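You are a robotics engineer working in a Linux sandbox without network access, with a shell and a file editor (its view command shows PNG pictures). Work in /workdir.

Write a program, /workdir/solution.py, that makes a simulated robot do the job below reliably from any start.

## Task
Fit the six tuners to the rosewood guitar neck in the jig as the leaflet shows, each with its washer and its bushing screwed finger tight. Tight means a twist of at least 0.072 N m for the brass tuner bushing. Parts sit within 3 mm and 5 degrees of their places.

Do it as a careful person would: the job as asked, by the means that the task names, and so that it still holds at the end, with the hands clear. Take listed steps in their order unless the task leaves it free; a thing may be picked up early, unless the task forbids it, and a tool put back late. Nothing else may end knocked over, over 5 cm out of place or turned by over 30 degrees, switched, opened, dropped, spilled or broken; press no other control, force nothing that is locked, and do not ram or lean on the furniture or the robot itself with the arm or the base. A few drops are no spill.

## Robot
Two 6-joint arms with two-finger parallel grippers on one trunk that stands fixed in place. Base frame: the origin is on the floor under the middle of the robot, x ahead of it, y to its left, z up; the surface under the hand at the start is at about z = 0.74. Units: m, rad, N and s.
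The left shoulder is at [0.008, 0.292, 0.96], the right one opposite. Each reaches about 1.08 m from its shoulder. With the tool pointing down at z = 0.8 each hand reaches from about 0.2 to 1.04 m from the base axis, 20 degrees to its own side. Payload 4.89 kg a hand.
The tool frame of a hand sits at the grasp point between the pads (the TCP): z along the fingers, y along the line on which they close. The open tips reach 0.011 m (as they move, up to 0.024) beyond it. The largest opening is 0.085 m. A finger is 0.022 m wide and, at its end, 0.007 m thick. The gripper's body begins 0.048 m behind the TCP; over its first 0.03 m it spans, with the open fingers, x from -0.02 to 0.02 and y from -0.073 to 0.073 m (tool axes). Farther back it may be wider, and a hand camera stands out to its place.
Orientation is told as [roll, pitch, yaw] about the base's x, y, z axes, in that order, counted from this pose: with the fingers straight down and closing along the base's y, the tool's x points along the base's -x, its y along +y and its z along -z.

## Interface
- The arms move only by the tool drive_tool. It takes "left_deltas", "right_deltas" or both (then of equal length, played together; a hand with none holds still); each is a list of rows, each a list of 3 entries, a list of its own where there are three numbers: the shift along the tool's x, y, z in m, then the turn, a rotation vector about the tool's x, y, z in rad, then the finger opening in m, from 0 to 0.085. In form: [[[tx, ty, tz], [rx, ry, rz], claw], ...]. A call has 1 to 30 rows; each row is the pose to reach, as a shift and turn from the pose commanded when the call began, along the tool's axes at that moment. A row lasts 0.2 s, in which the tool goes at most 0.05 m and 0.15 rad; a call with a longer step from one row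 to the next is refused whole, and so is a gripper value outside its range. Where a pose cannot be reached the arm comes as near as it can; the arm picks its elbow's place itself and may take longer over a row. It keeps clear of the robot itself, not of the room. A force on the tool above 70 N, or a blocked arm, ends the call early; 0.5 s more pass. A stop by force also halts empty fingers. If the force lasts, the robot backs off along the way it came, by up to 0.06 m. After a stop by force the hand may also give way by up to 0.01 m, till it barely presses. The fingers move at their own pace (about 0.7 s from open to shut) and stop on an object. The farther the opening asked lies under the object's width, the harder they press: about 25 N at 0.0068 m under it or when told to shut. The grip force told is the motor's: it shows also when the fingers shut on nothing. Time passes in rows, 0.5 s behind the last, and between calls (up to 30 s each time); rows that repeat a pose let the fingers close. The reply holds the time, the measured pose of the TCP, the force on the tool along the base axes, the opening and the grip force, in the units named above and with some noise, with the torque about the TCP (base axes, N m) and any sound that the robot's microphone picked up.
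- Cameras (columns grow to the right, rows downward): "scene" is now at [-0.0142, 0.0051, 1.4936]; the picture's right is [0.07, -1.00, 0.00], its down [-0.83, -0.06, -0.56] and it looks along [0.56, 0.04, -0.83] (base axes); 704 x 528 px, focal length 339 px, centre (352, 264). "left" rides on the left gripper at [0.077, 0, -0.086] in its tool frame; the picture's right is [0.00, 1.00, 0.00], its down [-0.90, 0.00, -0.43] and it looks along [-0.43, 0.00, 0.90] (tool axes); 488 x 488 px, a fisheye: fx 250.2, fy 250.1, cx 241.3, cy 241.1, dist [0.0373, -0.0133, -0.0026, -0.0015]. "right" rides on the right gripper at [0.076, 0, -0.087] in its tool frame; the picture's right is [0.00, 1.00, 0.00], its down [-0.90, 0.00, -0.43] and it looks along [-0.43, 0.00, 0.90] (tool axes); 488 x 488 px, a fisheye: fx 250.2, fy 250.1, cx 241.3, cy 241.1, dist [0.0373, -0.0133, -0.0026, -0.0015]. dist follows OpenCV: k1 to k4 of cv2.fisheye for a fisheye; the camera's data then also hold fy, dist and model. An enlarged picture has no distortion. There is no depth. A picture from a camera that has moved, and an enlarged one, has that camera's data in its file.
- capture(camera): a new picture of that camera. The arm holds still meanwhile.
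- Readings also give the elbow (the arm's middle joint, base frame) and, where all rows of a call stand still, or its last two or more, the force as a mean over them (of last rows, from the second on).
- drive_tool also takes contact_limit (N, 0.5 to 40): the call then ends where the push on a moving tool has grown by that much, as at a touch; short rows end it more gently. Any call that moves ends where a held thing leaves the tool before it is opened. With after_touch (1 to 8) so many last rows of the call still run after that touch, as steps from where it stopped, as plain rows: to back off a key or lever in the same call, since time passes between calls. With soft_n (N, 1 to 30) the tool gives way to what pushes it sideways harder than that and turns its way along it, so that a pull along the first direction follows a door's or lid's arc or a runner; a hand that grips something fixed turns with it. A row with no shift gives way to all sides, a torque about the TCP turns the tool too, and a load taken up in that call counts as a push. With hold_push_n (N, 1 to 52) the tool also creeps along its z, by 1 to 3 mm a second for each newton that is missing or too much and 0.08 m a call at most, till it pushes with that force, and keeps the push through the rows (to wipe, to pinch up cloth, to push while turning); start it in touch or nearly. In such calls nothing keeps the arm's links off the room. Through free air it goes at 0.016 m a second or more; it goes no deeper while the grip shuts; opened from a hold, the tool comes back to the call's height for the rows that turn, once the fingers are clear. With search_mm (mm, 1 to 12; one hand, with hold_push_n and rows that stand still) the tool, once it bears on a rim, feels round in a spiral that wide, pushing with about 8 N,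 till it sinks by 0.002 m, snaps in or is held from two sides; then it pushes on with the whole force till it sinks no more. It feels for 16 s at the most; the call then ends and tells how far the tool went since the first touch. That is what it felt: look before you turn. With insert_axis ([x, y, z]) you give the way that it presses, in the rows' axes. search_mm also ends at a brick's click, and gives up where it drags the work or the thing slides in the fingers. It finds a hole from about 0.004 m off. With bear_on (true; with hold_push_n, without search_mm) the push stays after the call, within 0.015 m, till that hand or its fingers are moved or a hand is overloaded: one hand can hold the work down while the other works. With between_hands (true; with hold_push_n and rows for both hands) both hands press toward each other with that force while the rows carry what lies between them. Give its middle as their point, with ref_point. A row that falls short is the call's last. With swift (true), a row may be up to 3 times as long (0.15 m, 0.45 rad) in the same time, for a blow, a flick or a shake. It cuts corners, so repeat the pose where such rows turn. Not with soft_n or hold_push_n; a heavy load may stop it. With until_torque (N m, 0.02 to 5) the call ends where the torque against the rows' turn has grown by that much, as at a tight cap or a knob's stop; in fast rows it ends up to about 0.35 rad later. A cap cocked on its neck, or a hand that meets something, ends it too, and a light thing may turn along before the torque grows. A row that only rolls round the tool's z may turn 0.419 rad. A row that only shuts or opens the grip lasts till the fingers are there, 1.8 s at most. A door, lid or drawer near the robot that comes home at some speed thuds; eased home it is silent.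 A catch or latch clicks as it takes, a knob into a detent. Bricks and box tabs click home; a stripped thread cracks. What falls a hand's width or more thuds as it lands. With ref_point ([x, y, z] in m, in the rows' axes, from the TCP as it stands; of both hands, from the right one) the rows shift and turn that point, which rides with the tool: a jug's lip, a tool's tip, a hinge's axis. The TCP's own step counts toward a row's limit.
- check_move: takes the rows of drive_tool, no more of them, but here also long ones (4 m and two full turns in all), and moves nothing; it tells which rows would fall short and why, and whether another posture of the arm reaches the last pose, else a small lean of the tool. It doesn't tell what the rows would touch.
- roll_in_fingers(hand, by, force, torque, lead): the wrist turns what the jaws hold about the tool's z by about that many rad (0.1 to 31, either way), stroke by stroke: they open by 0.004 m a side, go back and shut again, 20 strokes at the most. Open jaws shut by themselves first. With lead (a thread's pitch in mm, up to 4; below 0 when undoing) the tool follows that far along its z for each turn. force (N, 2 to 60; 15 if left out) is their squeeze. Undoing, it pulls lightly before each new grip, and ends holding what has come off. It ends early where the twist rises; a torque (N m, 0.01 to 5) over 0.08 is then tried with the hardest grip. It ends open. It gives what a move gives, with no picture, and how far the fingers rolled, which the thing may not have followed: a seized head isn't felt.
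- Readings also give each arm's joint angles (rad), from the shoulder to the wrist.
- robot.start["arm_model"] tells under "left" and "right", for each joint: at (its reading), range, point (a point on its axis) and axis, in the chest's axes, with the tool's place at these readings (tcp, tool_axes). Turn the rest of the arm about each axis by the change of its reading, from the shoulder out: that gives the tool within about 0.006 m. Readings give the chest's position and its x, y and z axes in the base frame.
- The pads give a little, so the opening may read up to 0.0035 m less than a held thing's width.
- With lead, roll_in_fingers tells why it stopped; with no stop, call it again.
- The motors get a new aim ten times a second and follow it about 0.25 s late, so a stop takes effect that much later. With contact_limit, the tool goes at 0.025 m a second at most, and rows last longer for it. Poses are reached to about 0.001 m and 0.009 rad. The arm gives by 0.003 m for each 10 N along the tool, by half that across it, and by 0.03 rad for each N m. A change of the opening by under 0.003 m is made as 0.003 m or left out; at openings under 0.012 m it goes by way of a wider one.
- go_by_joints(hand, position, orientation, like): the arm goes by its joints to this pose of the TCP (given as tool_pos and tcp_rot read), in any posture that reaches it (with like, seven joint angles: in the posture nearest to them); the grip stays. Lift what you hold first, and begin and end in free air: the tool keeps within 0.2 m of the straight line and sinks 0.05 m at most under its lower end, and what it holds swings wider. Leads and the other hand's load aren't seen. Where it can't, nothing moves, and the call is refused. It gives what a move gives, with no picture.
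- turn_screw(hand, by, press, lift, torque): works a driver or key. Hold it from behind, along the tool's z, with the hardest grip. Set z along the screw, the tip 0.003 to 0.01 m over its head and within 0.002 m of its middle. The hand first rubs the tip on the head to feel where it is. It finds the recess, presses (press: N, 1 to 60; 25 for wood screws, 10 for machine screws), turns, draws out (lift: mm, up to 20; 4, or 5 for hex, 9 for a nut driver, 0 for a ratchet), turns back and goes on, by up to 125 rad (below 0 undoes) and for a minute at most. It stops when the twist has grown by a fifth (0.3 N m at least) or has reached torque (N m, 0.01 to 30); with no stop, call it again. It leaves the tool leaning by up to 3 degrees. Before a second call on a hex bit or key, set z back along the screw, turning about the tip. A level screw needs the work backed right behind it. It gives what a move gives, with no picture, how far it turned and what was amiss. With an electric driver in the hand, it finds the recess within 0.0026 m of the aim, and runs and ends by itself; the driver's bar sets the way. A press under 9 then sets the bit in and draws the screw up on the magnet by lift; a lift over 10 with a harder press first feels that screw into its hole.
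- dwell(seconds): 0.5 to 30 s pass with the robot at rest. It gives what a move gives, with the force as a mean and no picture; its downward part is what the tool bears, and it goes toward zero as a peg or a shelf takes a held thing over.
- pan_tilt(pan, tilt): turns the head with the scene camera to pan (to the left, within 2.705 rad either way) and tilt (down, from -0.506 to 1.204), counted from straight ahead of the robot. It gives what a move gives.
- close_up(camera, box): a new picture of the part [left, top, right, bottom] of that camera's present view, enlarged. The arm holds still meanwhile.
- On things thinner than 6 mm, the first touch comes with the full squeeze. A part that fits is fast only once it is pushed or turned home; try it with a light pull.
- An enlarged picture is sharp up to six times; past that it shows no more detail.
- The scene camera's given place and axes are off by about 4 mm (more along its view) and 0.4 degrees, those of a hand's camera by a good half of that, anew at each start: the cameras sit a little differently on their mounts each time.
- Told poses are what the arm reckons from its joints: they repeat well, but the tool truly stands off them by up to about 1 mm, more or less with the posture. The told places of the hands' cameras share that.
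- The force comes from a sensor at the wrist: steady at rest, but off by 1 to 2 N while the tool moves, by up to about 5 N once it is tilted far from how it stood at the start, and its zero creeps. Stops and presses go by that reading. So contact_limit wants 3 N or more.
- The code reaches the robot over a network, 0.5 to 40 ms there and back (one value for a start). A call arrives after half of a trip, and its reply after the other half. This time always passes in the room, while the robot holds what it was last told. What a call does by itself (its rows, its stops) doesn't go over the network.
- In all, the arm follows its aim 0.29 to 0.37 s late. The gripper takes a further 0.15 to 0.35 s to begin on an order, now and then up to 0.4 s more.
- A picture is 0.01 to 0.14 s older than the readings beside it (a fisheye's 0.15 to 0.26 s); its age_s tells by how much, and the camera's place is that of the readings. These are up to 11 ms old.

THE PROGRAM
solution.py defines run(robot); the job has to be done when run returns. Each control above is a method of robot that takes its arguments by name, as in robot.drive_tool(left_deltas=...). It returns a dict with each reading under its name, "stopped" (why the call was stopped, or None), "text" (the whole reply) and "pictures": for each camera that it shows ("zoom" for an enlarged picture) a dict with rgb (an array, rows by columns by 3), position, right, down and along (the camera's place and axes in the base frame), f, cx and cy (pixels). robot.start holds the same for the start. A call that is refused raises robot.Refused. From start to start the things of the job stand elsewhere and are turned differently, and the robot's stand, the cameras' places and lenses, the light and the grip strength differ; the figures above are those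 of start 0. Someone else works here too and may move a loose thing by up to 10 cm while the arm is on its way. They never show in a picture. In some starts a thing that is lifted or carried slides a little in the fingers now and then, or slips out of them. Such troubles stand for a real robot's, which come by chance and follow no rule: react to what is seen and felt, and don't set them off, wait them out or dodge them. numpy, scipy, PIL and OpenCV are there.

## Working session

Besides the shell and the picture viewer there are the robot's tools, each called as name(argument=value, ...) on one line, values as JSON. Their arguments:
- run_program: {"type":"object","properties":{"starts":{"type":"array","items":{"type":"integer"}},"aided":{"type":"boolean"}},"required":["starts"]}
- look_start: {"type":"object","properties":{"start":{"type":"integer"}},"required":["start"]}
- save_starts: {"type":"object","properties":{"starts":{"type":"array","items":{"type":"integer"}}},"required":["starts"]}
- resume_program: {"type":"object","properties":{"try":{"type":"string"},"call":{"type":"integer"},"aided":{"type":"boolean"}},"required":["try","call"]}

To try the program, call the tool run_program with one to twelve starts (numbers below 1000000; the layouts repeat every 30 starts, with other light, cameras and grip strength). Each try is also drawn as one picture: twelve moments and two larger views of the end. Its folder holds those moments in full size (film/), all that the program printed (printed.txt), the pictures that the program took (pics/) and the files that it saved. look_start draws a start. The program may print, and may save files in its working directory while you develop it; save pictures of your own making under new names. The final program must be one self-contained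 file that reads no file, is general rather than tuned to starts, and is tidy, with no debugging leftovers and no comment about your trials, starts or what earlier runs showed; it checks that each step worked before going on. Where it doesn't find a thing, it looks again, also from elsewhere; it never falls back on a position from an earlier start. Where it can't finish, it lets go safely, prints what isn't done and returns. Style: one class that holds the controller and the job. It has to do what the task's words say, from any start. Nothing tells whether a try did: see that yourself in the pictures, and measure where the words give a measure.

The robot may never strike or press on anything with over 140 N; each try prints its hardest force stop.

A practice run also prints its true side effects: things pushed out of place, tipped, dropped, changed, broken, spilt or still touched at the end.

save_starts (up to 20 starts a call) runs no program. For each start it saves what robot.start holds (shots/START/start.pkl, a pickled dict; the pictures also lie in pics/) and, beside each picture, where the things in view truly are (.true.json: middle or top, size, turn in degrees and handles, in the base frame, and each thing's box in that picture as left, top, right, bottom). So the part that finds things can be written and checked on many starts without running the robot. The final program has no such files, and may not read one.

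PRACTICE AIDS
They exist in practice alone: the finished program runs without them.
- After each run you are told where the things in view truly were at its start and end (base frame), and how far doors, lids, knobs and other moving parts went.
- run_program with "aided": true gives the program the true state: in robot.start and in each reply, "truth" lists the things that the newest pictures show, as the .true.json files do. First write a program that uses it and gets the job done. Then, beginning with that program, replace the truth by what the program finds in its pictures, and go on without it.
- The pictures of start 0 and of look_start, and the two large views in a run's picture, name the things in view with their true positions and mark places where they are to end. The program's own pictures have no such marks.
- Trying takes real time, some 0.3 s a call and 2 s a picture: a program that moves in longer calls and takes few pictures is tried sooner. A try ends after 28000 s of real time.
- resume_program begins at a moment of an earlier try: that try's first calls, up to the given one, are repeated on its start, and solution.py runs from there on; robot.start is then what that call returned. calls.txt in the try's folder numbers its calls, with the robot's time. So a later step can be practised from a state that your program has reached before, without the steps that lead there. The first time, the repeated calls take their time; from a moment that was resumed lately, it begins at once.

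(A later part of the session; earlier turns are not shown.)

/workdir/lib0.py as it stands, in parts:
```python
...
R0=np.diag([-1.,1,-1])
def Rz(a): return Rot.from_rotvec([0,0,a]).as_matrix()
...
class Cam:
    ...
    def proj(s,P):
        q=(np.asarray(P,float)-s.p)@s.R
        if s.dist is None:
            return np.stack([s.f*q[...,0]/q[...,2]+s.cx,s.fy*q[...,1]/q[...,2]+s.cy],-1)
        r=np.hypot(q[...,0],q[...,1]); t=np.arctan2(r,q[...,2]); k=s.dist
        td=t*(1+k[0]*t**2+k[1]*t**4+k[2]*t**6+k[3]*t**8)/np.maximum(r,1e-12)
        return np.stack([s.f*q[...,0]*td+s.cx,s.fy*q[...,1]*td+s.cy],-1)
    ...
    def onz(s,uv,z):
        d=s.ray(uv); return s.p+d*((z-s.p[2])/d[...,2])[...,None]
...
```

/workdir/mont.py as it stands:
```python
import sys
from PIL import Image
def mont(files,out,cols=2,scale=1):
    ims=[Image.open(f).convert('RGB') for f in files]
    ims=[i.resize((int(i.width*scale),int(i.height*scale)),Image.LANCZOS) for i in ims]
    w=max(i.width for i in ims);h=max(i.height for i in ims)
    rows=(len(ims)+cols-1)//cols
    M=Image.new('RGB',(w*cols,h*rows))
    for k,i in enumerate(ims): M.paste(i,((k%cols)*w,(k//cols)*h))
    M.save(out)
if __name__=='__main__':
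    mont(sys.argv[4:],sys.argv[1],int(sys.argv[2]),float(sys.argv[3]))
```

run_program(starts=[0])

```text
start 0: the program ran to its end; ended at 119 s after 80 calls; force stops 0; side effects: none; picture: runs/006_start0/film.png
truly, at the start (base frame, m): rosewood guitar neck middle [0.614, -0.071, 0.783], turned -90.0 degrees; bass side tuner middle [0.599, 0.339, 0.768], turned -39.0 degrees; tuner washer middle [0.394, -0.05, 0.758], turned -90.0 degrees; bass side tuner middle [0.4, 0.371, 0.768], turned -179.0 degrees; tuner washer middle [0.394, -0.094, 0.758], turned -90.0 degrees; bass side tuner middle [0.408, 0.252, 0.768], turned 21.0 degrees; tuner washer middle [0.394, -0.138, 0.758], turned -90.0 degrees; treble side tuner middle [0.346, 0.239, 0.768], turned -103.0 degrees; tuner washer middle [0.394, -0.182, 0.758], turned -90.0 degrees; treble side tuner middle [0.346, 0.345, 0.768], turned 105.0 degrees; tuner washer middle [0.394, -0.226, 0.758], turned -90.0 degrees; treble side tuner middle [0.347, 0.396, 0.768], turned -92.0 degrees; tuner washer middle [0.394, -0.27, 0.758], turned -90.0 degrees; brass tuner bushing middle [0.394, 0.18, 0.755], turned 171.0 degrees; brass tuner bushing middle [0.421, -0.08, 0.755], turned 1.0 degrees; brass tuner bushing middle [0.372, 0.068, 0.755], turned -153.0 degrees
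truly, at the end (base frame, m): rosewood guitar neck middle [0.614, -0.071, 0.783], turned -90.0 degrees; bass side tuner middle [0.599, 0.339, 0.768], turned -40.0 degrees; tuner washer middle [0.394, -0.05, 0.758], turned -90.0 degrees; bass side tuner middle [0.4, 0.371, 0.768], turned -179.0 degrees; tuner washer middle [0.394, -0.094, 0.758], turned -90.0 degrees; bass side tuner middle [0.408, 0.252, 0.768], turned 21.0 degrees; tuner washer middle [0.394, -0.138, 0.758], turned -90.0 degrees; treble side tuner middle [0.346, 0.239, 0.768], turned -103.0 degrees; tuner washer middle [0.394, -0.182, 0.758], turned -90.0 degrees; treble side tuner middle [0.346, 0.345, 0.768], turned 105.0 degrees; tuner washer middle [0.394, -0.226, 0.758], turned -90.0 degrees; treble side tuner middle [0.347, 0.396, 0.768], turned -92.0 degrees; tuner washer middle [0.394, -0.27, 0.758], turned -90.0 degrees; brass tuner bushing middle [0.394, 0.18, 0.755], turned 171.0 degrees; brass tuner bushing middle [0.421, -0.08, 0.755], turned 1.0 degrees; brass tuner bushing middle [0.372, 0.068, 0.755], turned -153.0 degrees
commanded pose now lies on the row's line, as far along as the tool got
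dwell 101.3 [0.4697, 0.3196, 0.7733] [0.0, 0.004, -0.002] F [-0.2, 0.0, 0.4] M [-0.01, -0.01, 0.02] w 0.0204 0.0 stop None
up 102.4 [0.4699, 0.3208, 0.7997] [0.0, 0.0, 0.007] F [0.0, -0.8, 0.5] M [0.13, 0.01, 0.0] w 0.0204 0.2 stop None
w 104.9 [0.4699, 0.3207, 0.7997] [0.0, 0.0, 0.007] F [-0.1, -0.5, 0.6] M [0.08, 0.0, 0.0] w 0.0123 0.0 stop None
touch 108.7 [0.47, 0.3206, 0.7735] [0.0, 0.0, 0.007] F [0.3, -0.3, 1.0] M [0.06, 0.01, 0.0] w 0.0123 0.0 stop stopped in row 11 (left hand): the force on the tool changed by as much as was asked; the commanded pose now lies on the row's line, as far along as the tool got
dwell 109.7 [0.47, 0.3206, 0.7735] [0.0, 0.0, 0.007] F [-0.1, -1.0, 1.1] M [0.15, -0.03, 0.0] w 0.0123 0.0 stop None
up 110.8 [0.4701, 0.3197, 0.7995] [0.0, 0.0, -0.002] F [-0.2, -0.6, 0.1] M [0.11, -0.01, 0.0] w 0.0123 0.0 stop None
w 113.2 [0.4701, 0.3197, 0.7996] [0.0, 0.0, -0.002] F [-0.2, -0.5, 0.4] M [0.08, -0.02, -0.01] w 0.0 17.8 stop None
touch 117.1 [0.4706, 0.3197, 0.7731] [0.0, 0.0, -0.002] F [0.1, -0.9, 0.2] M [0.14, 0.01, 0.01] w 0.0 15.5 stop stopped in row 11 (left hand): the force on the tool changed by as much as was asked; the commanded pose now lies on the row's line, as far along as the tool got
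clock: 117.1
left_tool_pos: [0.4706, 0.3197, 0.7731]
left_tcp_rot: [0.0, 0.0, -0.002]
left_wrist_force: [0.1, -0.9, 0.2]
left_moment: [0.14, 0.01, 0.01]
left_width: 0.0
left_finger_force: 15.5
left_joint angles: [-0.084, 0.3, 0.0, 2.379, 2.679, 1.571, -0.086]
left_elbow: [0.1862, 0.424, 1.3662]
right_tool_pos: [0.6402, -0.3984, 0.9953]
right_tcp_rot: [0.0, 0.0, 0.002]
right_wrist_force: [0.0, -0.4, 0.2]
right_moment: [0.07, -0.01, 0.0]
right_width: 0.0851
right_finger_force: 0.0
right_joint angles: [-0.195, 0.232, 0.0, 1.695, 1.925, 1.571, -0.197]
right_elbow: [0.157, -0.432, 1.374]
left joints allow a turn about the tool's z of: [2.967, -3.142]
chest position: [0.0, -0.0001, 0.96]
chest axes: [[1.0, 0.0, 0.0], [0.0, 1.0, 0.0], [0.0, 0.0, 1.0]]
head pan, tilt: [0.072, 0.974]
stopped in row 11 (left hand): the force on the tool changed by as much as was asked; the commanded pose now lies on the row's line, as far along as the tool got
dwell 118.1 [0.4705, 0.3197, 0.7731] [0.0, 0.0, -0.002] F [0.1, -0.5, 0.5] M [0.11, 0.03, 0.02] w 0.0 18.0 stop None
up 119.2 [0.4693, 0.3203, 0.7999] [0.0, 0.0, -0.002] F [-0.3, -0.2, -0.3] M [0.03, -0.02, 0.01] w 0.0 17.4 stop None
```

```bash
cd /workdir; d=$(ls -d runs/*|tail -1); ls $d; head -28 $d/printed.txt; cd $d/pics; f=($(ls *zoom.png)); python3 ../../../mont.py /workdir/v/a.png 4 0.8 ${f[@]:0:11};  python3 ../../../mont.py /workdir/v/b.png 4 0.8 ${f[@]:11:7}
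```

```text
calls.txt
film
film.png
log.pkl
pics
printed.txt
solution.py
w 57.9 [0.4706, 0.3195, 0.7998] [0.0, -0.003, -0.003] F [-0.8, -0.6, 0.4] M [0.09, -0.1, 0.0] w 0.0851 0.1 stop None
touch 65.0 [0.4706, 0.3194, 0.7599] [0.0, -0.002, -0.003] F [0.1, 0.1, 0.8] M [0.01, 0.0, 0.03] w 0.0851 0.0 stop stopped in row 4 (left hand): the force on the tool changed by as much as was asked; the commanded pose now lies on the row's line, as far along as the tool got
dwell 66.0 [0.4706, 0.3194, 0.7599] [0.0, -0.003, -0.002] F [-0.5, -0.2, 0.4] M [0.06, -0.08, 0.02] w 0.0851 0.1 stop None
up 67.3 [0.4701, 0.3205, 0.8001] [0.0, 0.003, 0.005] F [-0.4, 0.0, 0.0] M [0.0, -0.07, 0.01] w 0.0851 0.1 stop None
w 69.8 [0.4701, 0.3204, 0.8002] [0.0, 0.003, 0.005] F [-0.5, -0.4, 0.0] M [0.05, -0.06, 0.01] w 0.0605 0.0 stop None
touch 74.6 [0.4697, 0.3204, 0.7678] [0.0, 0.003, 0.005] F [0.0, -0.5, 1.5] M [0.07, -0.01, -0.01] w 0.0605 0.4 stop stopped in row 16 (left hand): the force on the tool changed by as much as was asked; the commanded pose now lies on the row's line, as far along as the tool got
dwell 75.6 [0.4697, 0.3204, 0.7678] [0.0, 0.003, 0.005] F [-0.3, -0.7, 0.7] M [0.08, -0.04, -0.01] w 0.0605 0.1 stop None
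up 76.7 [0.4699, 0.3201, 0.8004] [0.0, -0.002, -0.002] F [-0.2, -0.9, 0.2] M [0.14, -0.05, 0.0] w 0.0605 0.1 stop None
w 79.2 [0.4698, 0.3201, 0.8004] [0.0, -0.002, -0.002] F [-0.3, -0.5, 0.3] M [0.08, -0.05, 0.0] w 0.0403 0.1 stop None
touch 83.3 [0.4703, 0.3201, 0.7714] [0.0, -0.002, -0.002] F [0.8, -0.6, 1.1] M [0.11, 0.09, 0.01] w 0.0403 0.0 stop stopped in row 13 (left hand): the force on the tool changed by as much as was asked; the commanded pose now lies on the row's line, as far along as the tool got
dwell 84.3 [0.4703, 0.3201, 0.7714] [0.0, -0.002, -0.002] F [0.6, -0.5, 0.8] M [0.09, 0.08, 0.01] w 0.0403 0.1 stop None
up 85.4 [0.4699, 0.3199, 0.7997] [0.0, -0.002, -0.002] F [-0.1, -0.4, 0.1] M [0.07, 0.0, 0.0] w 0.0403 0.0 stop None
w 87.9 [0.4698, 0.3199, 0.7998] [0.0, -0.002, -0.002] F [-0.1, -0.1, 0.1] M [0.03, 0.0, 0.0] w 0.0305 0.0 stop None
touch 91.9 [0.4701, 0.3198, 0.7725] [0.0, -0.002, -0.002] F [0.4, 0.0, 1.6] M [0.01, 0.05, 0.01] w 0.0305 0.1 stop stopped in row 12 (left hand): the force on the tool changed by as much as was asked; the commanded pose now lies on the row's line, as far along as the tool got
dwell 92.9 [0.47, 0.3198, 0.7725] [0.0, -0.002, -0.002] F [0.5, -0.2, 1.3] M [0.04, 0.09, 0.01] w 0.0305 0.0 stop None
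up 94.0 [0.4695, 0.3197, 0.8001] [0.0, 0.004, -0.002] F [0.4, -0.2, 0.7] M [0.03, 0.08, 0.0] w 0.0305 0.0 stop None
w 96.4 [0.4695, 0.3196, 0.8] [0.0, 0.004, -0.002] F [0.4, -0.1, 0.5] M [0.01, 0.08, -0.01] w 0.0204 0.1 stop None
touch 100.3 [0.4697, 0.3196, 0.7733] [0.0, 0.004, -0.002] F [-0.2, -0.1, 0.8] M [0.0, -0.05, 0.02] w 0.0204 0.0 stop stopped in row 12 (left hand): the force on the tool changed by as much as was asked; the commanded pose now lies on the row's line, as far along as the tool got
dwell 101.3 [0.4697, 0.3196, 0.7733] [0.0, 0.004, -0.002] F [-0.2, 0.0, 0.4] M [-0.01, -0.01, 0.02] w 0.0204 0.0 stop None
up 102.4 [0.4699, 0.3208, 0.7997] [0.0, 0.0, 0.007] F [0.0, -0.8, 0.5] M [0.13, 0.01, 0.0] w 0.0204 0.2 stop None
w 104.9 [0.4699, 0.3207, 0.7997] [0.0, 0.0, 0.007] F [-0.1, -0.5, 0.6] M [0.08, 0.0, 0.0] w 0.0123 0.0 stop None
touch 108.7 [0.47, 0.3206, 0.7735] [0.0, 0.0, 0.007] F [0.3, -0.3, 1.0] M [0.06, 0.01, 0.0] w 0.0123 0.0 stop stopped in row 11 (left hand): the force on the tool changed by as much as was asked; the commanded pose now lies on the row's line, as far along as the tool got
dwell 109.7 [0.47, 0.3206, 0.7735] [0.0, 0.0, 0.007] F [-0.1, -1.0, 1.1] M [0.15, -0.03, 0.0] w 0.0123 0.0 stop None
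up 110.8 [0.4701, 0.3197, 0.7995] [0.0, 0.0, -0.002] F [-0.2, -0.6, 0.1] M [0.11, -0.01, 0.0] w 0.0123 0.0 stop None
w 113.2 [0.4701, 0.3197, 0.7996] [0.0, 0.0, -0.002] F [-0.2, -0.5, 0.4] M [0.08, -0.02, -0.01] w 0.0 17.8 stop None
touch 117.1 [0.4706, 0.3197, 0.7731] [0.0, 0.0, -0.002] F [0.1, -0.9, 0.2] M [0.14, 0.01, 0.01] w 0.0 15.5 stop stopped in row 11 (left hand): the force on the tool changed by as much as was asked; the commanded pose now lies on the row's line, as far along as the tool got
clock: 117.1
left_tool_pos: [0.4706, 0.3197, 0.7731]
```

View /workdir/v/a.png

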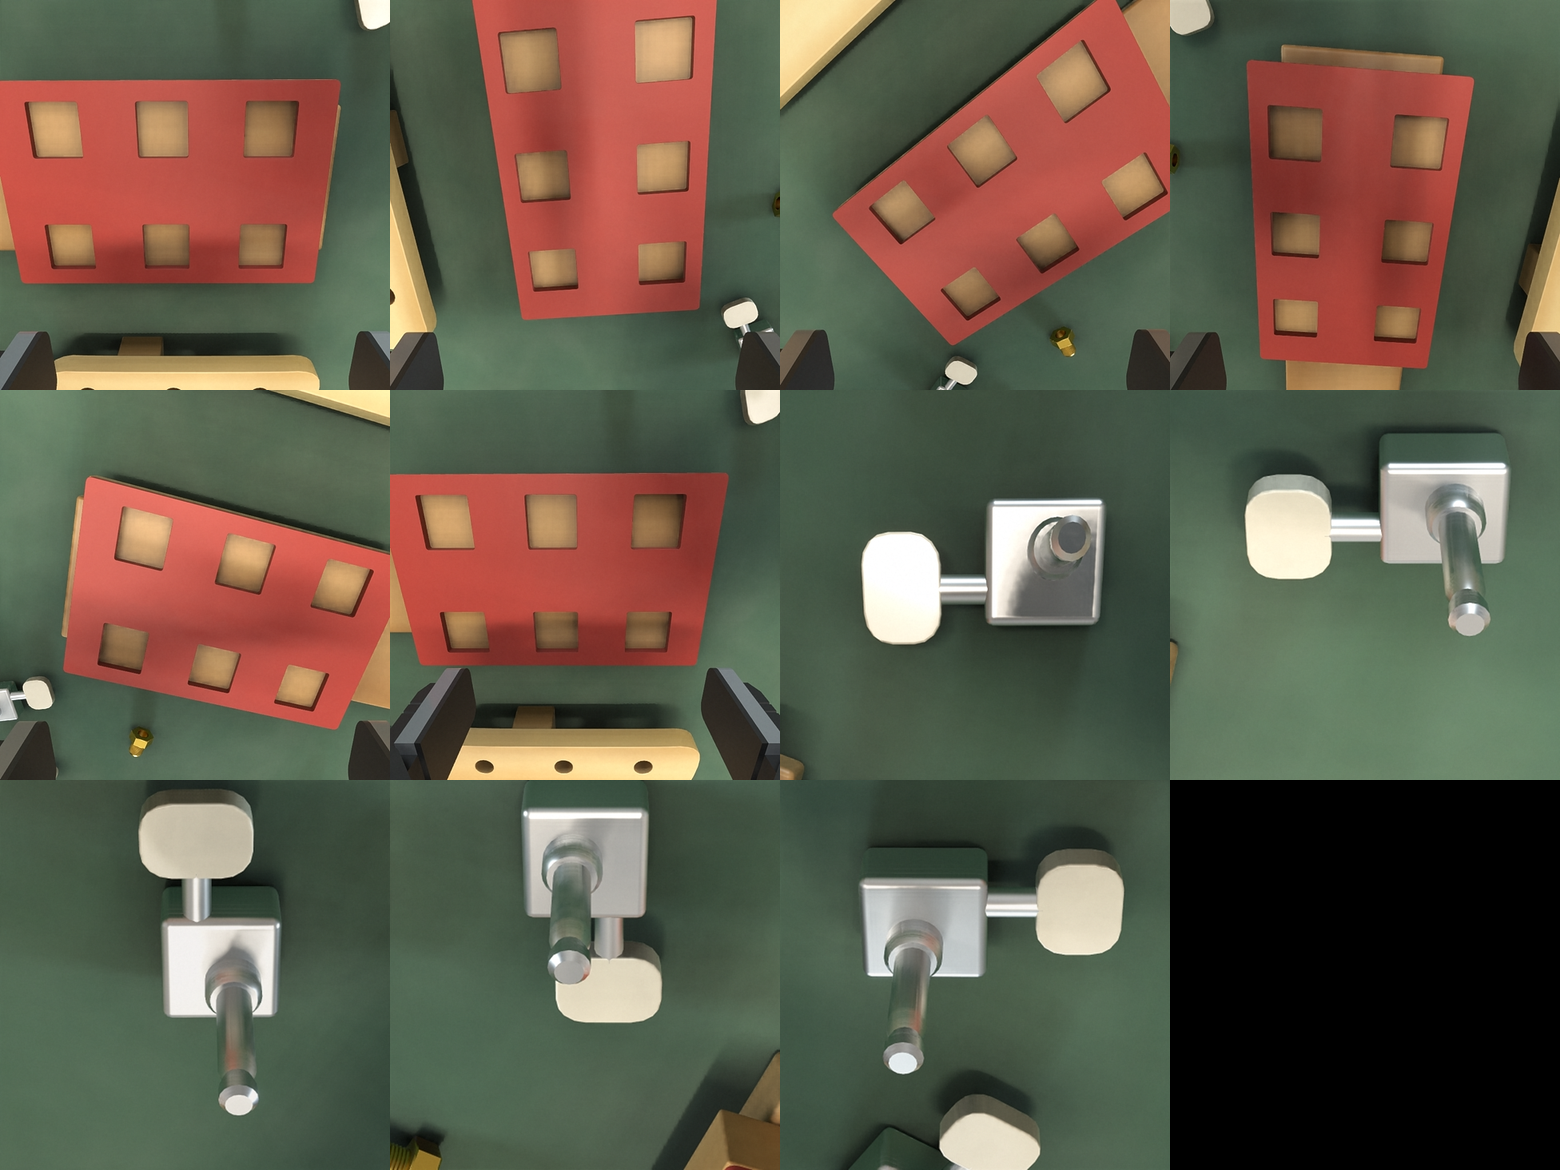

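View /workdir/v/b.png

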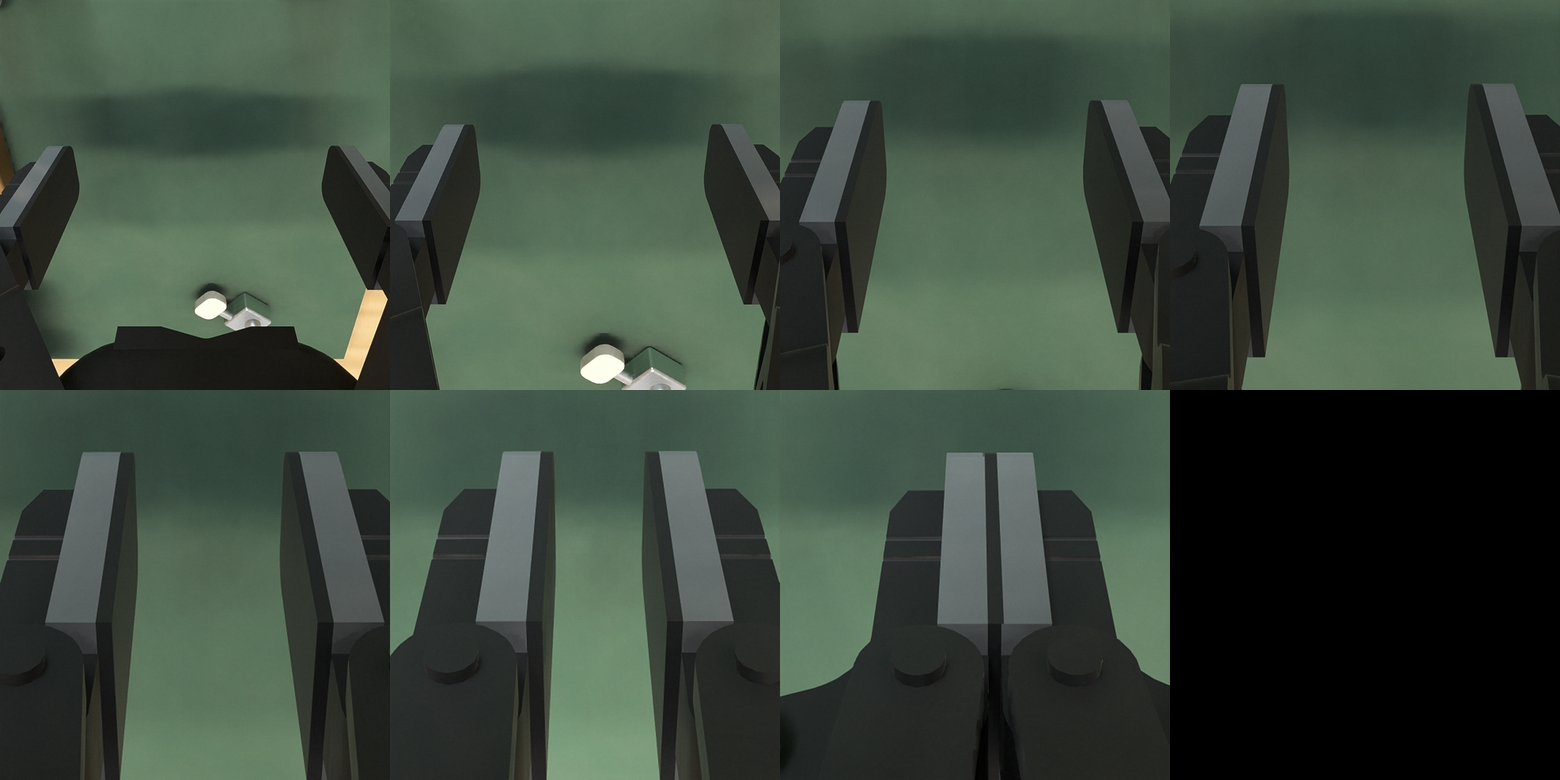

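```bash
cd /workdir; cat > dev.py <<'E'
import pickle,glob,numpy as np,cv2
from lib0 import *
from scipy.optimize import least_squares
from scipy.ndimage import map_coordinates, gaussian_filter1d
np.set_printoptions(precision=4,suppress=True,linewidth=160)
def load(run): return pickle.load(open(glob.glob(f'runs/{run:03d}_*/log.pkl')[0],'rb'))
def corr(c0,m):
    c=Cam.__new__(Cam); c.__dict__=dict(c0.__dict__)
    c.p=c0.p+c0.R@m[:3]; c.R=c0.R@Rot.from_rotvec(m[3:6]).as_matrix(); return c
def ortho(c,ctr,z,half,res=0.0001,yaw=0):
    n=int(2*half/res); g=(np.arange(n)-n/2+.5)*res
    U,V=np.meshgrid(g,g)
    X=-V;Y=-U
    P=np.stack([ctr[0]+X*np.cos(yaw)-Y*np.sin(yaw),ctr[1]+X*np.sin(yaw)+Y*np.cos(yaw),np.full_like(U,z)],-1)
    uv=c.proj(P).astype(np.float32)-0.5
    return cv2.remap(c.rgb,uv[...,0],uv[...,1],cv2.INTER_CUBIC)
def save(fn,im): cv2.imwrite(fn,np.ascontiguousarray(im[...,::-1]))
E
cat > cal1.py <<'E'
from dev import *
L=load(6)[:6]
cams=[Cam(l['pic']) for l in L]
def feat(c):
    f=c.rgb.astype(float)+5; return np.log(f[...,1]/f[...,0])
F=[feat(c) for c in cams]
# params: x,y,z,yaw, dx(row half), dy(pitch), a,b (half sizes), depth, mount6
def pts(x,c):
    P=[];N=[]
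    for i in(-1,1):
      for j in(-1,0,1):
        for n in((1,0),(-1,0),(0,1),(0,-1)):
          n=np.array(n); t=np.array([-n[1],n[0]])
          for s in np.linspace(-.7,.7,6):
            P.append([i*x[4]+(n[0]+t[0]*s)*x[6],j*x[5]+(n[1]+t[1]*s)*x[7],0]); N.append([n[0],n[1],0])
    P=np.array(P)@Rz(x[3]).T+x[:3]; N=np.array(N)@Rz(x[3]).T
    vis=((c.p-P)*N).sum(1)<0
    P[vis,2]-=x[8]
    return P,N,vis
x=np.array([0.494,0.1745,0.767,0,0.025,0.04,0.0095,0.0095,0.003,0,0,0,0,0,0.])
for it,rng in enumerate((16,10,6,4,3,3)):
    obs=[]
    for c0,f in zip(cams,F):
        c=corr(c0,x[9:]); P,N,vis=pts(x,c); uv=c.proj(P)
        T=np.cross(N,[0,0,1]); t=c.proj(P+T*1e-4)-uv; n=np.stack([t[:,1],-t[:,0]],1); n/=np.linalg.norm(n,axis=1)[:,None]
        n*=np.sign(((c.proj(P+N*1e-4)-uv)*n).sum(1))[:,None]
        s=np.arange(-rng-2,rng+2.01,0.25)
        q=uv[:,None]+s[None,:,None]*n[:,None]-0.5
        pr=map_coordinates(f,[q[...,1],q[...,0]],order=1,mode='constant',cval=np.nan)
        g=-gaussian_filter1d(pr,3,axis=1,order=1)[:,8:-8]
        ok=np.isfinite(g).all(1); g=np.nan_to_num(g); k=g.argmax(1); ok&=g.max(1)>0.01
        obs.append((ok,uv+s[8:-8][k][:,None]*n,n))
    def res(x):
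        out=[]
        for c0,(ok,e,n) in zip(cams,obs):
            c=corr(c0,x[9:]); P,N,vis=pts(x,c); out.append(((c.proj(P)-e)*n).sum(1)[ok])
        return np.concatenate(out)
    r=least_squares(res,x,loss='soft_l1',f_scale=0.5,x_scale=1e-3); x=r.x
    print(x*1000,np.median(abs(r.fun)),len(r.fun))
k=0
for ok,_,_ in obs: print(np.round(np.percentile(abs(r.fun[k:k+ok.sum()]),[50,90]),2)); k+=ok.sum()
J=r.jac; print(np.sqrt(np.diag(np.linalg.inv(J.T@J)))*0.3*1000)
np.save('mount0.npy',x[9:])
for l in L:
    c=Cam(l['pic']); print(l['R'].T@(c.p-l['p'])*1000, Rot.from_matrix(l['R'].T@c.R).as_rotvec())
E
python3 cal1.py
```

```text
[ 484.0066  171.1979  425.1727  393.6278   27.1811   46.8355   11.4681   13.2849    5.7589  -23.1261 -140.9368  310.9034    5.0198  170.7422 -351.3037] 0.2297214280012126 57
[ 487.8608  170.4811  519.9808 1085.3962   23.6997   42.1674   15.9859   10.886   -43.4077  -43.9533  -82.6607  254.9186   -3.7349  459.3427 -978.1605] 0.08585726768266078 55
[ 490.3737  172.5747 1831.0655  864.9234   20.1545   36.5828   15.3658   11.2825  -28.1512  -36.805   459.6691 -912.9135  -30.4235  340.1835 -778.1056] 0.3011940365878419 54
[ 491.1096  171.8417 1675.7803  535.7943   18.8095   30.1558   13.3312    9.4026  -23.8276  -17.37    381.0956 -750.9842  -15.8772  178.8794 -487.7189] 0.3781883610959059 66
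[ 491.2281  171.855  1463.0694  489.1591   18.1508   30.2945   12.5578    9.0917  -26.1427  -14.4313  290.4569 -559.6251   -6.4943  155.9494 -445.764 ] 0.3543939715976242 64
[ 488.2629  166.8085 1438.6557  925.3943   54.1215   24.8886  -32.9833    7.4808  -21.7056  -23.8027  283.1463 -511.8616  -13.5826  350.1765 -838.4408] 0.21262719206556846 58Traceback (most recent call last):
  File "/workdir/cal1.py", line 41, in <module>
    for ok,_,_ in obs: print(np.round(np.percentile(abs(r.fun[k:k+ok.sum()]),[50,90]),2)); k+=ok.sum()
                                      ~~~~~~~~~~~~~^^^^^^^^^^^^^^^^^^^^^^^^^^^^^^^^^^
    return _quantile_unchecked(
        a, q, axis, out, overwrite_input, method, keepdims, weights)
    return _ureduce(a,
                    func=_quantile_ureduce_func,
    ...<5 lines>...
                    overwrite_input=overwrite_input,
                    method=method)
    r = func(a, **kwargs)
    result = _quantile(arr,
                       quantiles=q,
    ...<2 lines>...
                       out=out,
                       weights=wgt)
    slices_having_nans = np.isnan(arr[-1, ...])
                                  ~~~^^^^^^^^^
IndexError: index -1 is out of bounds for axis 0 with size 0
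```

```bash
cd /workdir; cat > t.py <<'E'
from dev import *
L=load(6)[:6]
for l in L:
    c=Cam(l['pic']); f=c.rgb.astype(float)+5; red=(np.log(f[...,0]/f[...,1])>0.55).astype(np.uint8)
    cs,hi=cv2.findContours(red,cv2.RETR_CCOMP,cv2.CHAIN_APPROX_NONE)
    out=[]
    for k,h in zip(cs,hi[0]):
        if h[3]>=0 and cv2.contourArea(k)>500:
            P=c.onz(k[:,0]+.5,0.767)[:,:2]; r=cv2.minAreaRect((P*1000).astype(np.float32)); out.append(np.round([*r[0],*r[1]],1))
    print(np.array(sorted(out,key=lambda a:(round(a[0]/30),a[1]))).ravel())
E
python3 t.py
```

```text
[457.5 107.8  23.3  21.5 457.1 154.   23.3  22.7 457.1 200.4  23.3  22.4 511.  108.1  21.7  21.5 510.9 154.2  21.7  22.6 510.8 200.6  21.7  22.4]
[456.3 103.5  23.5  22.6 456.1 149.6  23.4  22.3 455.8 196.   23.5  21.2 509.8 103.6  23.5  22.6 509.6 149.9  23.5  22.2 509.4 196.1  23.6  21.2]
[459.  101.7  22.3  22.2 458.9 147.9  22.6  22.2 458.7 194.1  21.5  22.3 512.7 101.9  23.4  22.2 512.6 148.1  23.4  22.5 512.4 194.3  23.4  21.4]
[462.2 107.3  23.5  20.5 461.9 153.5  23.6  21.3 461.6 199.6  23.5  22.3 515.7 107.5  23.4  20.5 515.5 153.7  23.2  21.3 515.2 199.9  23.4  22.2]
[462.3 102.3  22.3  21.4 462.2 148.7  22.2  22.5 462.1 194.9  22.2  22.7 516.  102.6  23.3  21.2 515.8 149.   23.4  22.3 515.6 195.1  23.4  22.6]
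[457.7 107.4  23.4  21.4 457.6 154.   22.8  23.7 457.5 200.9  23.   22.4 512.  107.6  21.4  21.4 511.9 154.2  21.3  22.8 511.7 201.2  21.3  22.5]
```

```bash
cd /workdir; sed -i 's/^x=np.array(\[0.494.*/x=np.array([0.487,0.1515,0.775,0,0.025,0.044,0.011,0.011,0.003,0,0,0,0,0,0.])/' cal1.py; python3 cal1.py
```

```text
[ 492.9477  150.2214  771.5355  406.488    25.9036   44.6996   11.1233   10.618     3.7501  -23.3948    4.9625    7.2939   -7.9312  171.4469 -363.5484] 0.2751461899736844 788
[ 492.5819  150.2855  784.3512  385.382    25.859    44.6103   11.133    10.608     3.788   -22.5092   10.1501   -3.9934   -7.1499  163.4153 -344.4656] 0.25452592121214707 863
[ 492.558   150.2951  785.9618  384.2937   25.8474   44.5878   11.1289   10.6032    3.7785  -22.4601   10.7323   -5.3831   -7.5398  162.926  -343.4344] 0.2528035105992577 864
[ 492.5033  150.2996  786.2047  381.1688   25.844    44.5841   11.1276   10.6019    3.7814  -22.2941   10.7883   -5.6123   -7.4277  161.5409 -340.6146] 0.24971451661804578 864
[ 492.5628  150.2941  786.6262  384.5824   25.8447   44.5882   11.1275   10.6016    3.7812  -22.4578   11.0269   -5.9775   -7.4963  162.9696 -343.7182] 0.2503069340692267 864
[ 492.5068  150.2959  785.9288  381.3666   25.8485   44.5929   11.1297   10.6027    3.784   -22.3083   10.685    -5.392    -7.3948  161.637  -340.7873] 0.2518819061813401 864
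[0.25 0.51]
[0.25 0.5 ]
[0.24 0.5 ]
[0.49 1.  ]
[0.5  0.99]
[0.24 0.51]
[ 0.3865  0.0375  4.8788 22.5621  0.0347  0.0577  0.0172  0.0157  0.0623  1.1105  2.1711  4.3709  0.4718  9.709  20.3587]
[ 77.2  -0.5 -86.9] [-0.3473 -0.3491  1.5414]
[ 77.2589   0.6665 -87.0034] [-0.3487 -0.347   1.5422]
[ 76.4957   0.604  -87.0031] [-0.3497 -0.3474  1.5423]
[ 76.2282  -0.6265 -86.4982] [-0.3492 -0.349   1.5424]
[ 76.2792   0.6426 -86.9   ] [-0.3497 -0.3493  1.5407]
[ 77.2736  -0.0337 -86.7465] [-0.3477 -0.3481  1.5424]
```

```bash
cd /workdir; cat > t.py <<'E'
from dev import *
for l in load(6):
    c=Cam(l['pic']); print(l['p'],np.round((c.p-l['p']-l['R']@[0.07675,0,-0.0868])*1000,1), np.round(Rot.from_matrix(l['R'].T@c.R).as_rotvec()*1000), l['q'])
for s in range(0,30,3):
    st=pickle.load(open(f'shots/{s}/start.pkl','rb'))
    for h in('left','right'):
        p=np.array(st[h+'_tool_pos']); R=Rot.from_euler('xyz',st[h+'_tcp_rot']).as_matrix()@R0
        c=Cam(st['pictures'][h]); print(s,h,np.round(R.T@(c.p-p)*1000,1),np.round(Rot.from_matrix(R.T@c.R).as_rotvec()*1000),c.f,c.cx,c.cy,c.rgb.shape, np.round((np.array(st['arm_model'][h]['tcp'])+st['chest position']-p)*1000,1))
E
python3 t.py
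```

```text
[0.514  0.1683 0.8698] [-0.4 -0.5  0.1] [-347. -349. 1541.] [0.244, 0.255, 0.0, 2.039, 2.293, 1.571, 0.244]
[0.4959 0.1881 0.8698] [-0.7 -0.5  0.2] [-349. -347. 1542.] [0.215, 0.202, 0.0, 2.11, 2.316, 1.571, 1.716]
[0.4786 0.1797 0.8694] [-0.6 -0.3  0.2] [-350. -347. 1542.] [0.241, 0.18, 0.0, 2.138, 2.321, 1.574, 2.745]
[0.496  0.1479 0.87  ] [-0.6 -0.6 -0.3] [-349. -349. 1542.] [0.293, 0.246, 0.0, 2.051, 2.293, 1.569, -1.204]
[0.4747 0.1632 0.8697] [-0.3 -0.7  0.1] [-350. -349. 1541.] [0.276, 0.192, 0.0, 2.124, 2.314, 1.571, -2.621]
[0.5148 0.1677 0.8297] [-0.5 -0.  -0.1] [-348. -348. 1542.] [0.243, 0.332, 0.0, 2.072, 2.402, 1.566, 0.243]
[0.4805 0.279  0.8297] [-0.8 -0.9 -0. ] [-348. -348. 1539.] [0.016, 0.183, 0.0, 2.283, 2.468, 1.571, 0.382]
[0.3797 0.2408 0.8096] [-0.5 -0.6 -0. ] [-348. -348. 1540.] [0.136, 0.077, 0.0, 2.505, 2.581, 1.571, 0.501]
[0.4189 0.2233 0.8099] [-0.7 -0.5 -0. ] [-349. -349. 1541.] [0.169, 0.168, 0.0, 2.391, 2.559, 1.574, 2.101]
[0.3975 0.2802 0.8097] [-0.2 -0.6  0.2] [-349. -350. 1540.] [0.014, 0.073, 0.0, 2.506, 2.58, 1.567, -1.187]
[0.4361 0.2624 0.8099] [-0.2 -0.4  0. ] [-351. -350. 1542.] [0.065, 0.166, 0.0, 2.393, 2.555, 1.574, -2.705]
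[0.4706 0.3195 0.7998] [-0.5 -0.3  0. ] [-348. -348. 1541.] [-0.084, 0.222, 0.0, 2.365, 2.588, 1.571, -0.086]
[0.4701 0.3204 0.8002] [-0.3 -0.5  0.2] [-347. -348. 1541.] [-0.086, 0.22, 0.0, 2.361, 2.578, 1.571, -0.079]
[0.4698 0.3201 0.8004] [-0.4 -0.7 -0. ] [-348. -349. 1542.] [-0.084, 0.218, 0.0, 2.365, 2.585, 1.571, -0.087]
[0.4698 0.3199 0.7998] [-0.4 -0.6 -0. ] [-348. -348. 1541.] [-0.084, 0.22, 0.0, 2.365, 2.588, 1.571, -0.086]
[0.4695 0.3196 0.8   ] [-0.4 -0.5 -0. ] [-349. -350. 1541.] [-0.084, 0.22, 0.0, 2.363, 2.58, 1.571, -0.086]
[0.4699 0.3207 0.7997] [-0.6 -0.3 -0. ] [-347. -349. 1541.] [-0.086, 0.22, 0.0, 2.365, 2.585, 1.571, -0.079]
[0.4701 0.3197 0.7996] [-0.8 -0.4  0.1] [-347. -349. 1541.] [-0.084, 0.222, 0.0, 2.363, 2.585, 1.571, -0.086]
0 left [ 77.   -0.4 -86.4] [-348. -349. 1541.] 250.2 241.3 241.1 (488, 488, 3) [ 0.2  0.  -0.1]
0 right [ 75.3  -0.6 -87.7] [-347. -348. 1541.] 250.2 241.3 241.1 (488, 488, 3) [ 0.1 -0.2 -0.2]
3 left [ 75.   -0.5 -87.4] [-349. -350. 1542.] 250.2 241.3 241.1 (488, 488, 3) [ 0.  -0.3  0.3]
3 right [ 75.4   0.6 -87.9] [-348. -350. 1543.] 250.2 241.3 241.1 (488, 488, 3) [0.  0.  0.1]
6 left [ 76.6  -0.7 -87.3] [-349. -350. 1542.] 250.2 241.3 241.1 (488, 488, 3) [ 0.2  0.  -0.3]
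6 right [ 75.5  -0.7 -87.7] [-348. -349. 1543.] 250.2 241.3 241.1 (488, 488, 3) [-0.1 -0.2 -0.4]
9 left [ 75.9   1.  -87.7] [-350. -349. 1542.] 250.2 241.3 241.1 (488, 488, 3) [-0.2 -0.1  0.2]
9 right [ 76.2   0.3 -88.4] [-349. -349. 1542.] 250.2 241.3 241.1 (488, 488, 3) [ 0.  -0.   0.1]
12 left [ 75.   -0.7 -87.4] [-350. -348. 1544.] 250.2 241.3 241.1 (488, 488, 3) [ 0.3 -0.1 -0.2]
12 right [ 75.1   0.5 -88.1] [-349. -348. 1543.] 250.2 241.3 241.1 (488, 488, 3) [ 0.2  0.1 -0.3]
15 left [ 75.1   0.4 -87.4] [-347. -349. 1542.] 250.2 241.3 241.1 (488, 488, 3) [-0.2  0.1  0.1]
15 right [ 75.6   0.2 -87.8] [-348. -350. 1541.] 250.2 241.3 241.1 (488, 488, 3) [-0.2 -0.1  0. ]
18 left [ 76.5  -0.7 -87.2] [-347. -350. 1542.] 250.2 241.3 241.1 (488, 488, 3) [-0.3 -0.1 -0.1]
18 right [ 75.4  -0.5 -87.6] [-347. -350. 1541.] 250.2 241.3 241.1 (488, 488, 3) [-0.3 -0.1 -0.2]
21 left [ 76.5   0.6 -87.3] [-351. -348. 1541.] 250.2 241.3 241.1 (488, 488, 3) [ 0.   0.  -0.2]
21 right [ 76.5  -0.3 -88.2] [-352. -349. 1541.] 250.2 241.3 241.1 (488, 488, 3) [ 0.  -0.1 -0.2]
24 left [ 74.7   0.  -87.1] [-349. -346. 1542.] 250.2 241.3 241.1 (488, 488, 3) [ 0.1 -0.1 -0.3]
24 right [ 75.9   0.5 -87.9] [-350. -348. 1543.] 250.2 241.3 241.1 (488, 488, 3) [-0.3 -0.2  0. ]
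27 left [ 75.2  -0.6 -87.3] [-349. -349. 1544.] 250.2 241.3 241.1 (488, 488, 3) [-0.2  0.1 -0. ]
27 right [ 75.1   0.2 -88.4] [-349. -348. 1543.] 250.2 241.3 241.1 (488, 488, 3) [-0.1  0.1  0.1]
```

```bash
cd /workdir; cat >> dev.py <<'E'
RM=Rot.from_rotvec([-0.3487,-0.3487,1.5416]).as_matrix()
def hcam(l,m):
    """camera from the TCP reading and told camera axes; m = mount position (tool) and rotation correction (camera)"""
    c=Cam(l['pic']); Rt=c.R@RM.T
    c.p=l['p']+Rt@m[:3]; c.R=c.R@Rot.from_rotvec(m[3:6]).as_matrix(); return c
def edges(c,f,P,N,T,rng,sign=1,thr=0.01,sm=3):
    uv=c.proj(P); t=c.proj(P+T*1e-4)-uv; n=np.stack([t[:,1],-t[:,0]],1); n/=np.linalg.norm(n,axis=1)[:,None]
    n*=np.sign(((c.proj(P+N*1e-4)-uv)*n).sum(1))[:,None]
    s=np.arange(-rng-2,rng+2.01,0.25)
    q=uv[:,None]+s[None,:,None]*n[:,None]-0.5
    pr=map_coordinates(f,[q[...,1],q[...,0]],order=1,mode='constant',cval=np.nan)
    g=gaussian_filter1d(pr,sm,axis=1,order=1)[:,7:-7]; g=abs(g) if sign==0 else g*sign
    ok=np.isfinite(g).all(1); g=np.nan_to_num(g); k=g[:,1:-1].argmax(1)+1; i=np.arange(len(k)); ok&=g[i,k]>thr
    a,b,d=g[i,k-1],g[i,k],g[i,k+1]; off=np.clip(0.5*(a-d)/np.minimum(a-2*b+d,-1e-9),-.5,.5)
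    return ok,uv+(s[7:-7][k]+off*.25)[:,None]*n,n
E
cat > cal1.py <<'E'
from dev import *
L=load(6)[:6]
def feat(c):
    f=c.rgb.astype(float)+5; return np.log(f[...,1]/f[...,0])
F=[feat(Cam(l['pic'])) for l in L]
def pts(x,c):
    P=[];N=[]
    for i in(-1,1):
      for j in(-1,0,1):
        for n in((1,0),(-1,0),(0,1),(0,-1)):
          n=np.array(n); t=np.array([-n[1],n[0]])
          for s in np.linspace(-.7,.7,6):
            P.append([i*x[4]+(n[0]+t[0]*s)*x[6],j*x[5]+(n[1]+t[1]*s)*x[7],0]); N.append([n[0],n[1],0])
    P=np.array(P)@Rz(x[3]).T+x[:3]; N=np.array(N)@Rz(x[3]).T
    vis=((c.p-P)*N).sum(1)<0
    P[vis,2]-=x[8]
    return P,N,vis
m0=np.array([0.07675,0,-0.0868,0,0,0])
x=np.array([0.487,0.1515,0.775,0,0.025,0.044,0.011,0.011,0.003,*m0])
for it,rng in enumerate((16,10,6,4,3,3)):
    obs=[]
    for l,f in zip(L,F):
        c=hcam(l,x[9:]); P,N,vis=pts(x,c); obs.append(edges(c,f,P,N,np.cross(N,[0,0,1]),rng,-1))
    def res(x):
        out=[]
        for l,(ok,e,n) in zip(L,obs):
            c=hcam(l,x[9:]); P,N,vis=pts(x,c); out.append(((c.proj(P)-e)*n).sum(1)[ok])
        return np.concatenate(out+[(x[9:]-m0)/0.002*0.3,[x[3]*1e4]])
    r=least_squares(res,x,loss='soft_l1',f_scale=0.5,x_scale=1e-3); x=r.x
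print(x*1000,np.median(abs(r.fun)),len(r.fun))
k=0
for ok,_,_ in obs: print(np.round(np.percentile(abs(r.fun[k:k+ok.sum()]),[50,90]),2)); k+=ok.sum()
np.save('mount0.npy',x[9:])
E
python3 cal1.py
cat > t.py <<'E'
from dev import *
L=load(6)[6:11]; m=np.load('mount0.npy')
ims=[]
for z in (0.760,0.787):
  row=[]
  for l in L:
    c=hcam(l,m); row.append(ortho(c,[0.408,0.252],z,0.028,0.00015,np.radians(21)))
  ims.append(np.hstack(row))
save('v/a.png',np.vstack(ims))
E
python3 t.py
```

```text
[486.9301 152.754  776.6942   0.0007  25.4811  43.9579  10.98    10.4594   3.7825  72.9982  -1.4226 -84.6844  -4.7929  -7.2546   1.826 ] 0.20957106830553188 871
[0.18 0.48]
[0.2  0.48]
[0.17 0.55]
[0.25 0.84]
[0.36 0.72]
[0.18 0.61]
```

View /workdir/v/a.png

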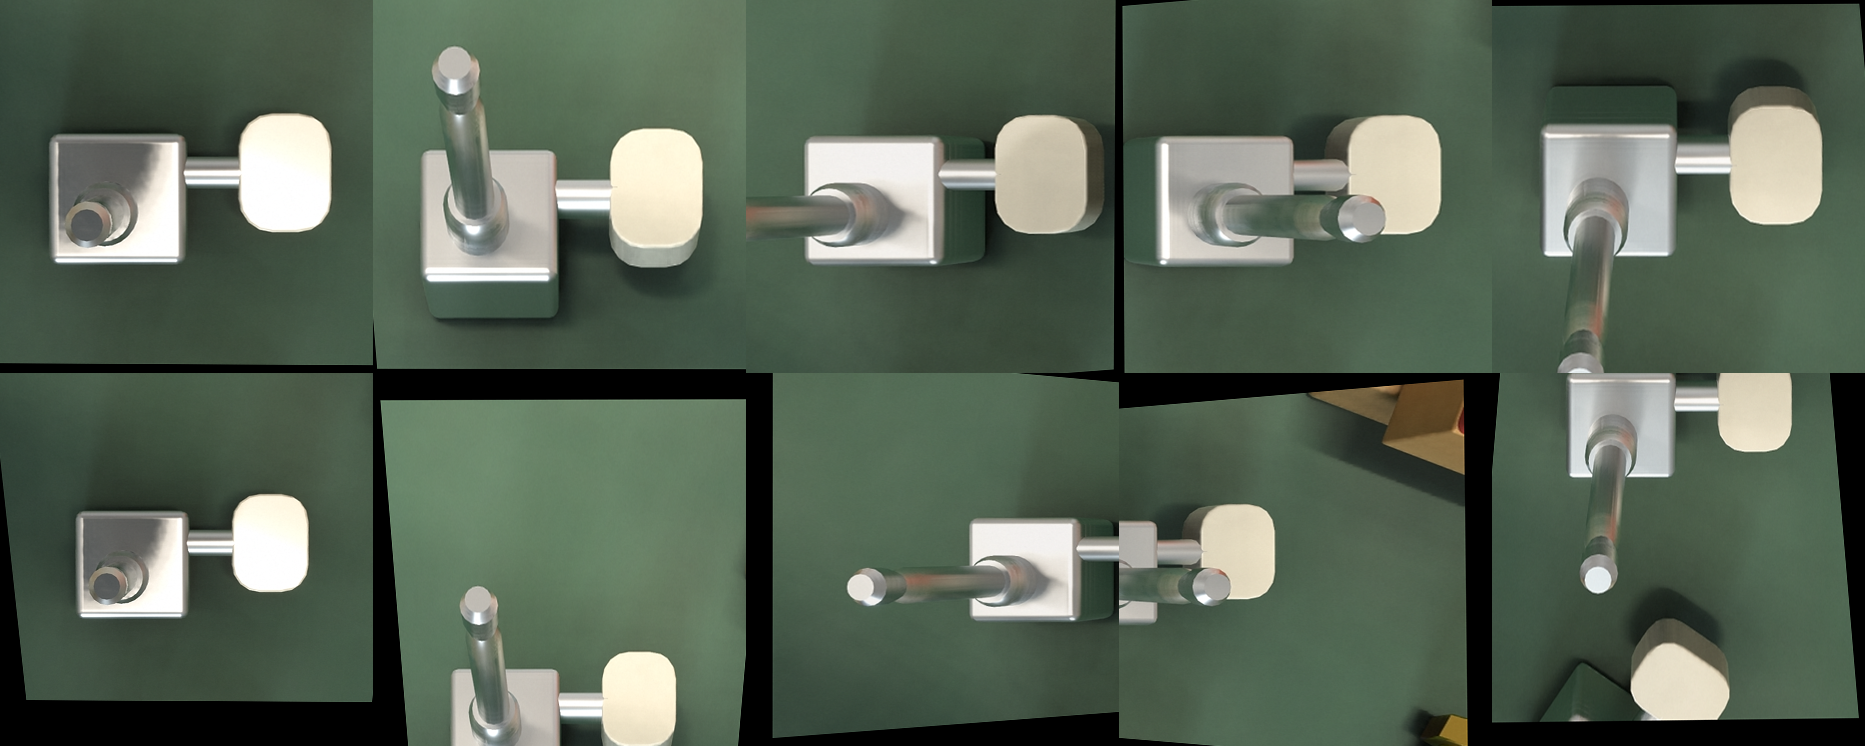

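```bash
cd /workdir; python3 mont.py v/a.png 4 0.62 $(for s in 1 2 4 5 8 13 19 20 21 24 27 29; do echo shots/$s/pics/000_scene.png; done)
```

```text
(no output)
```

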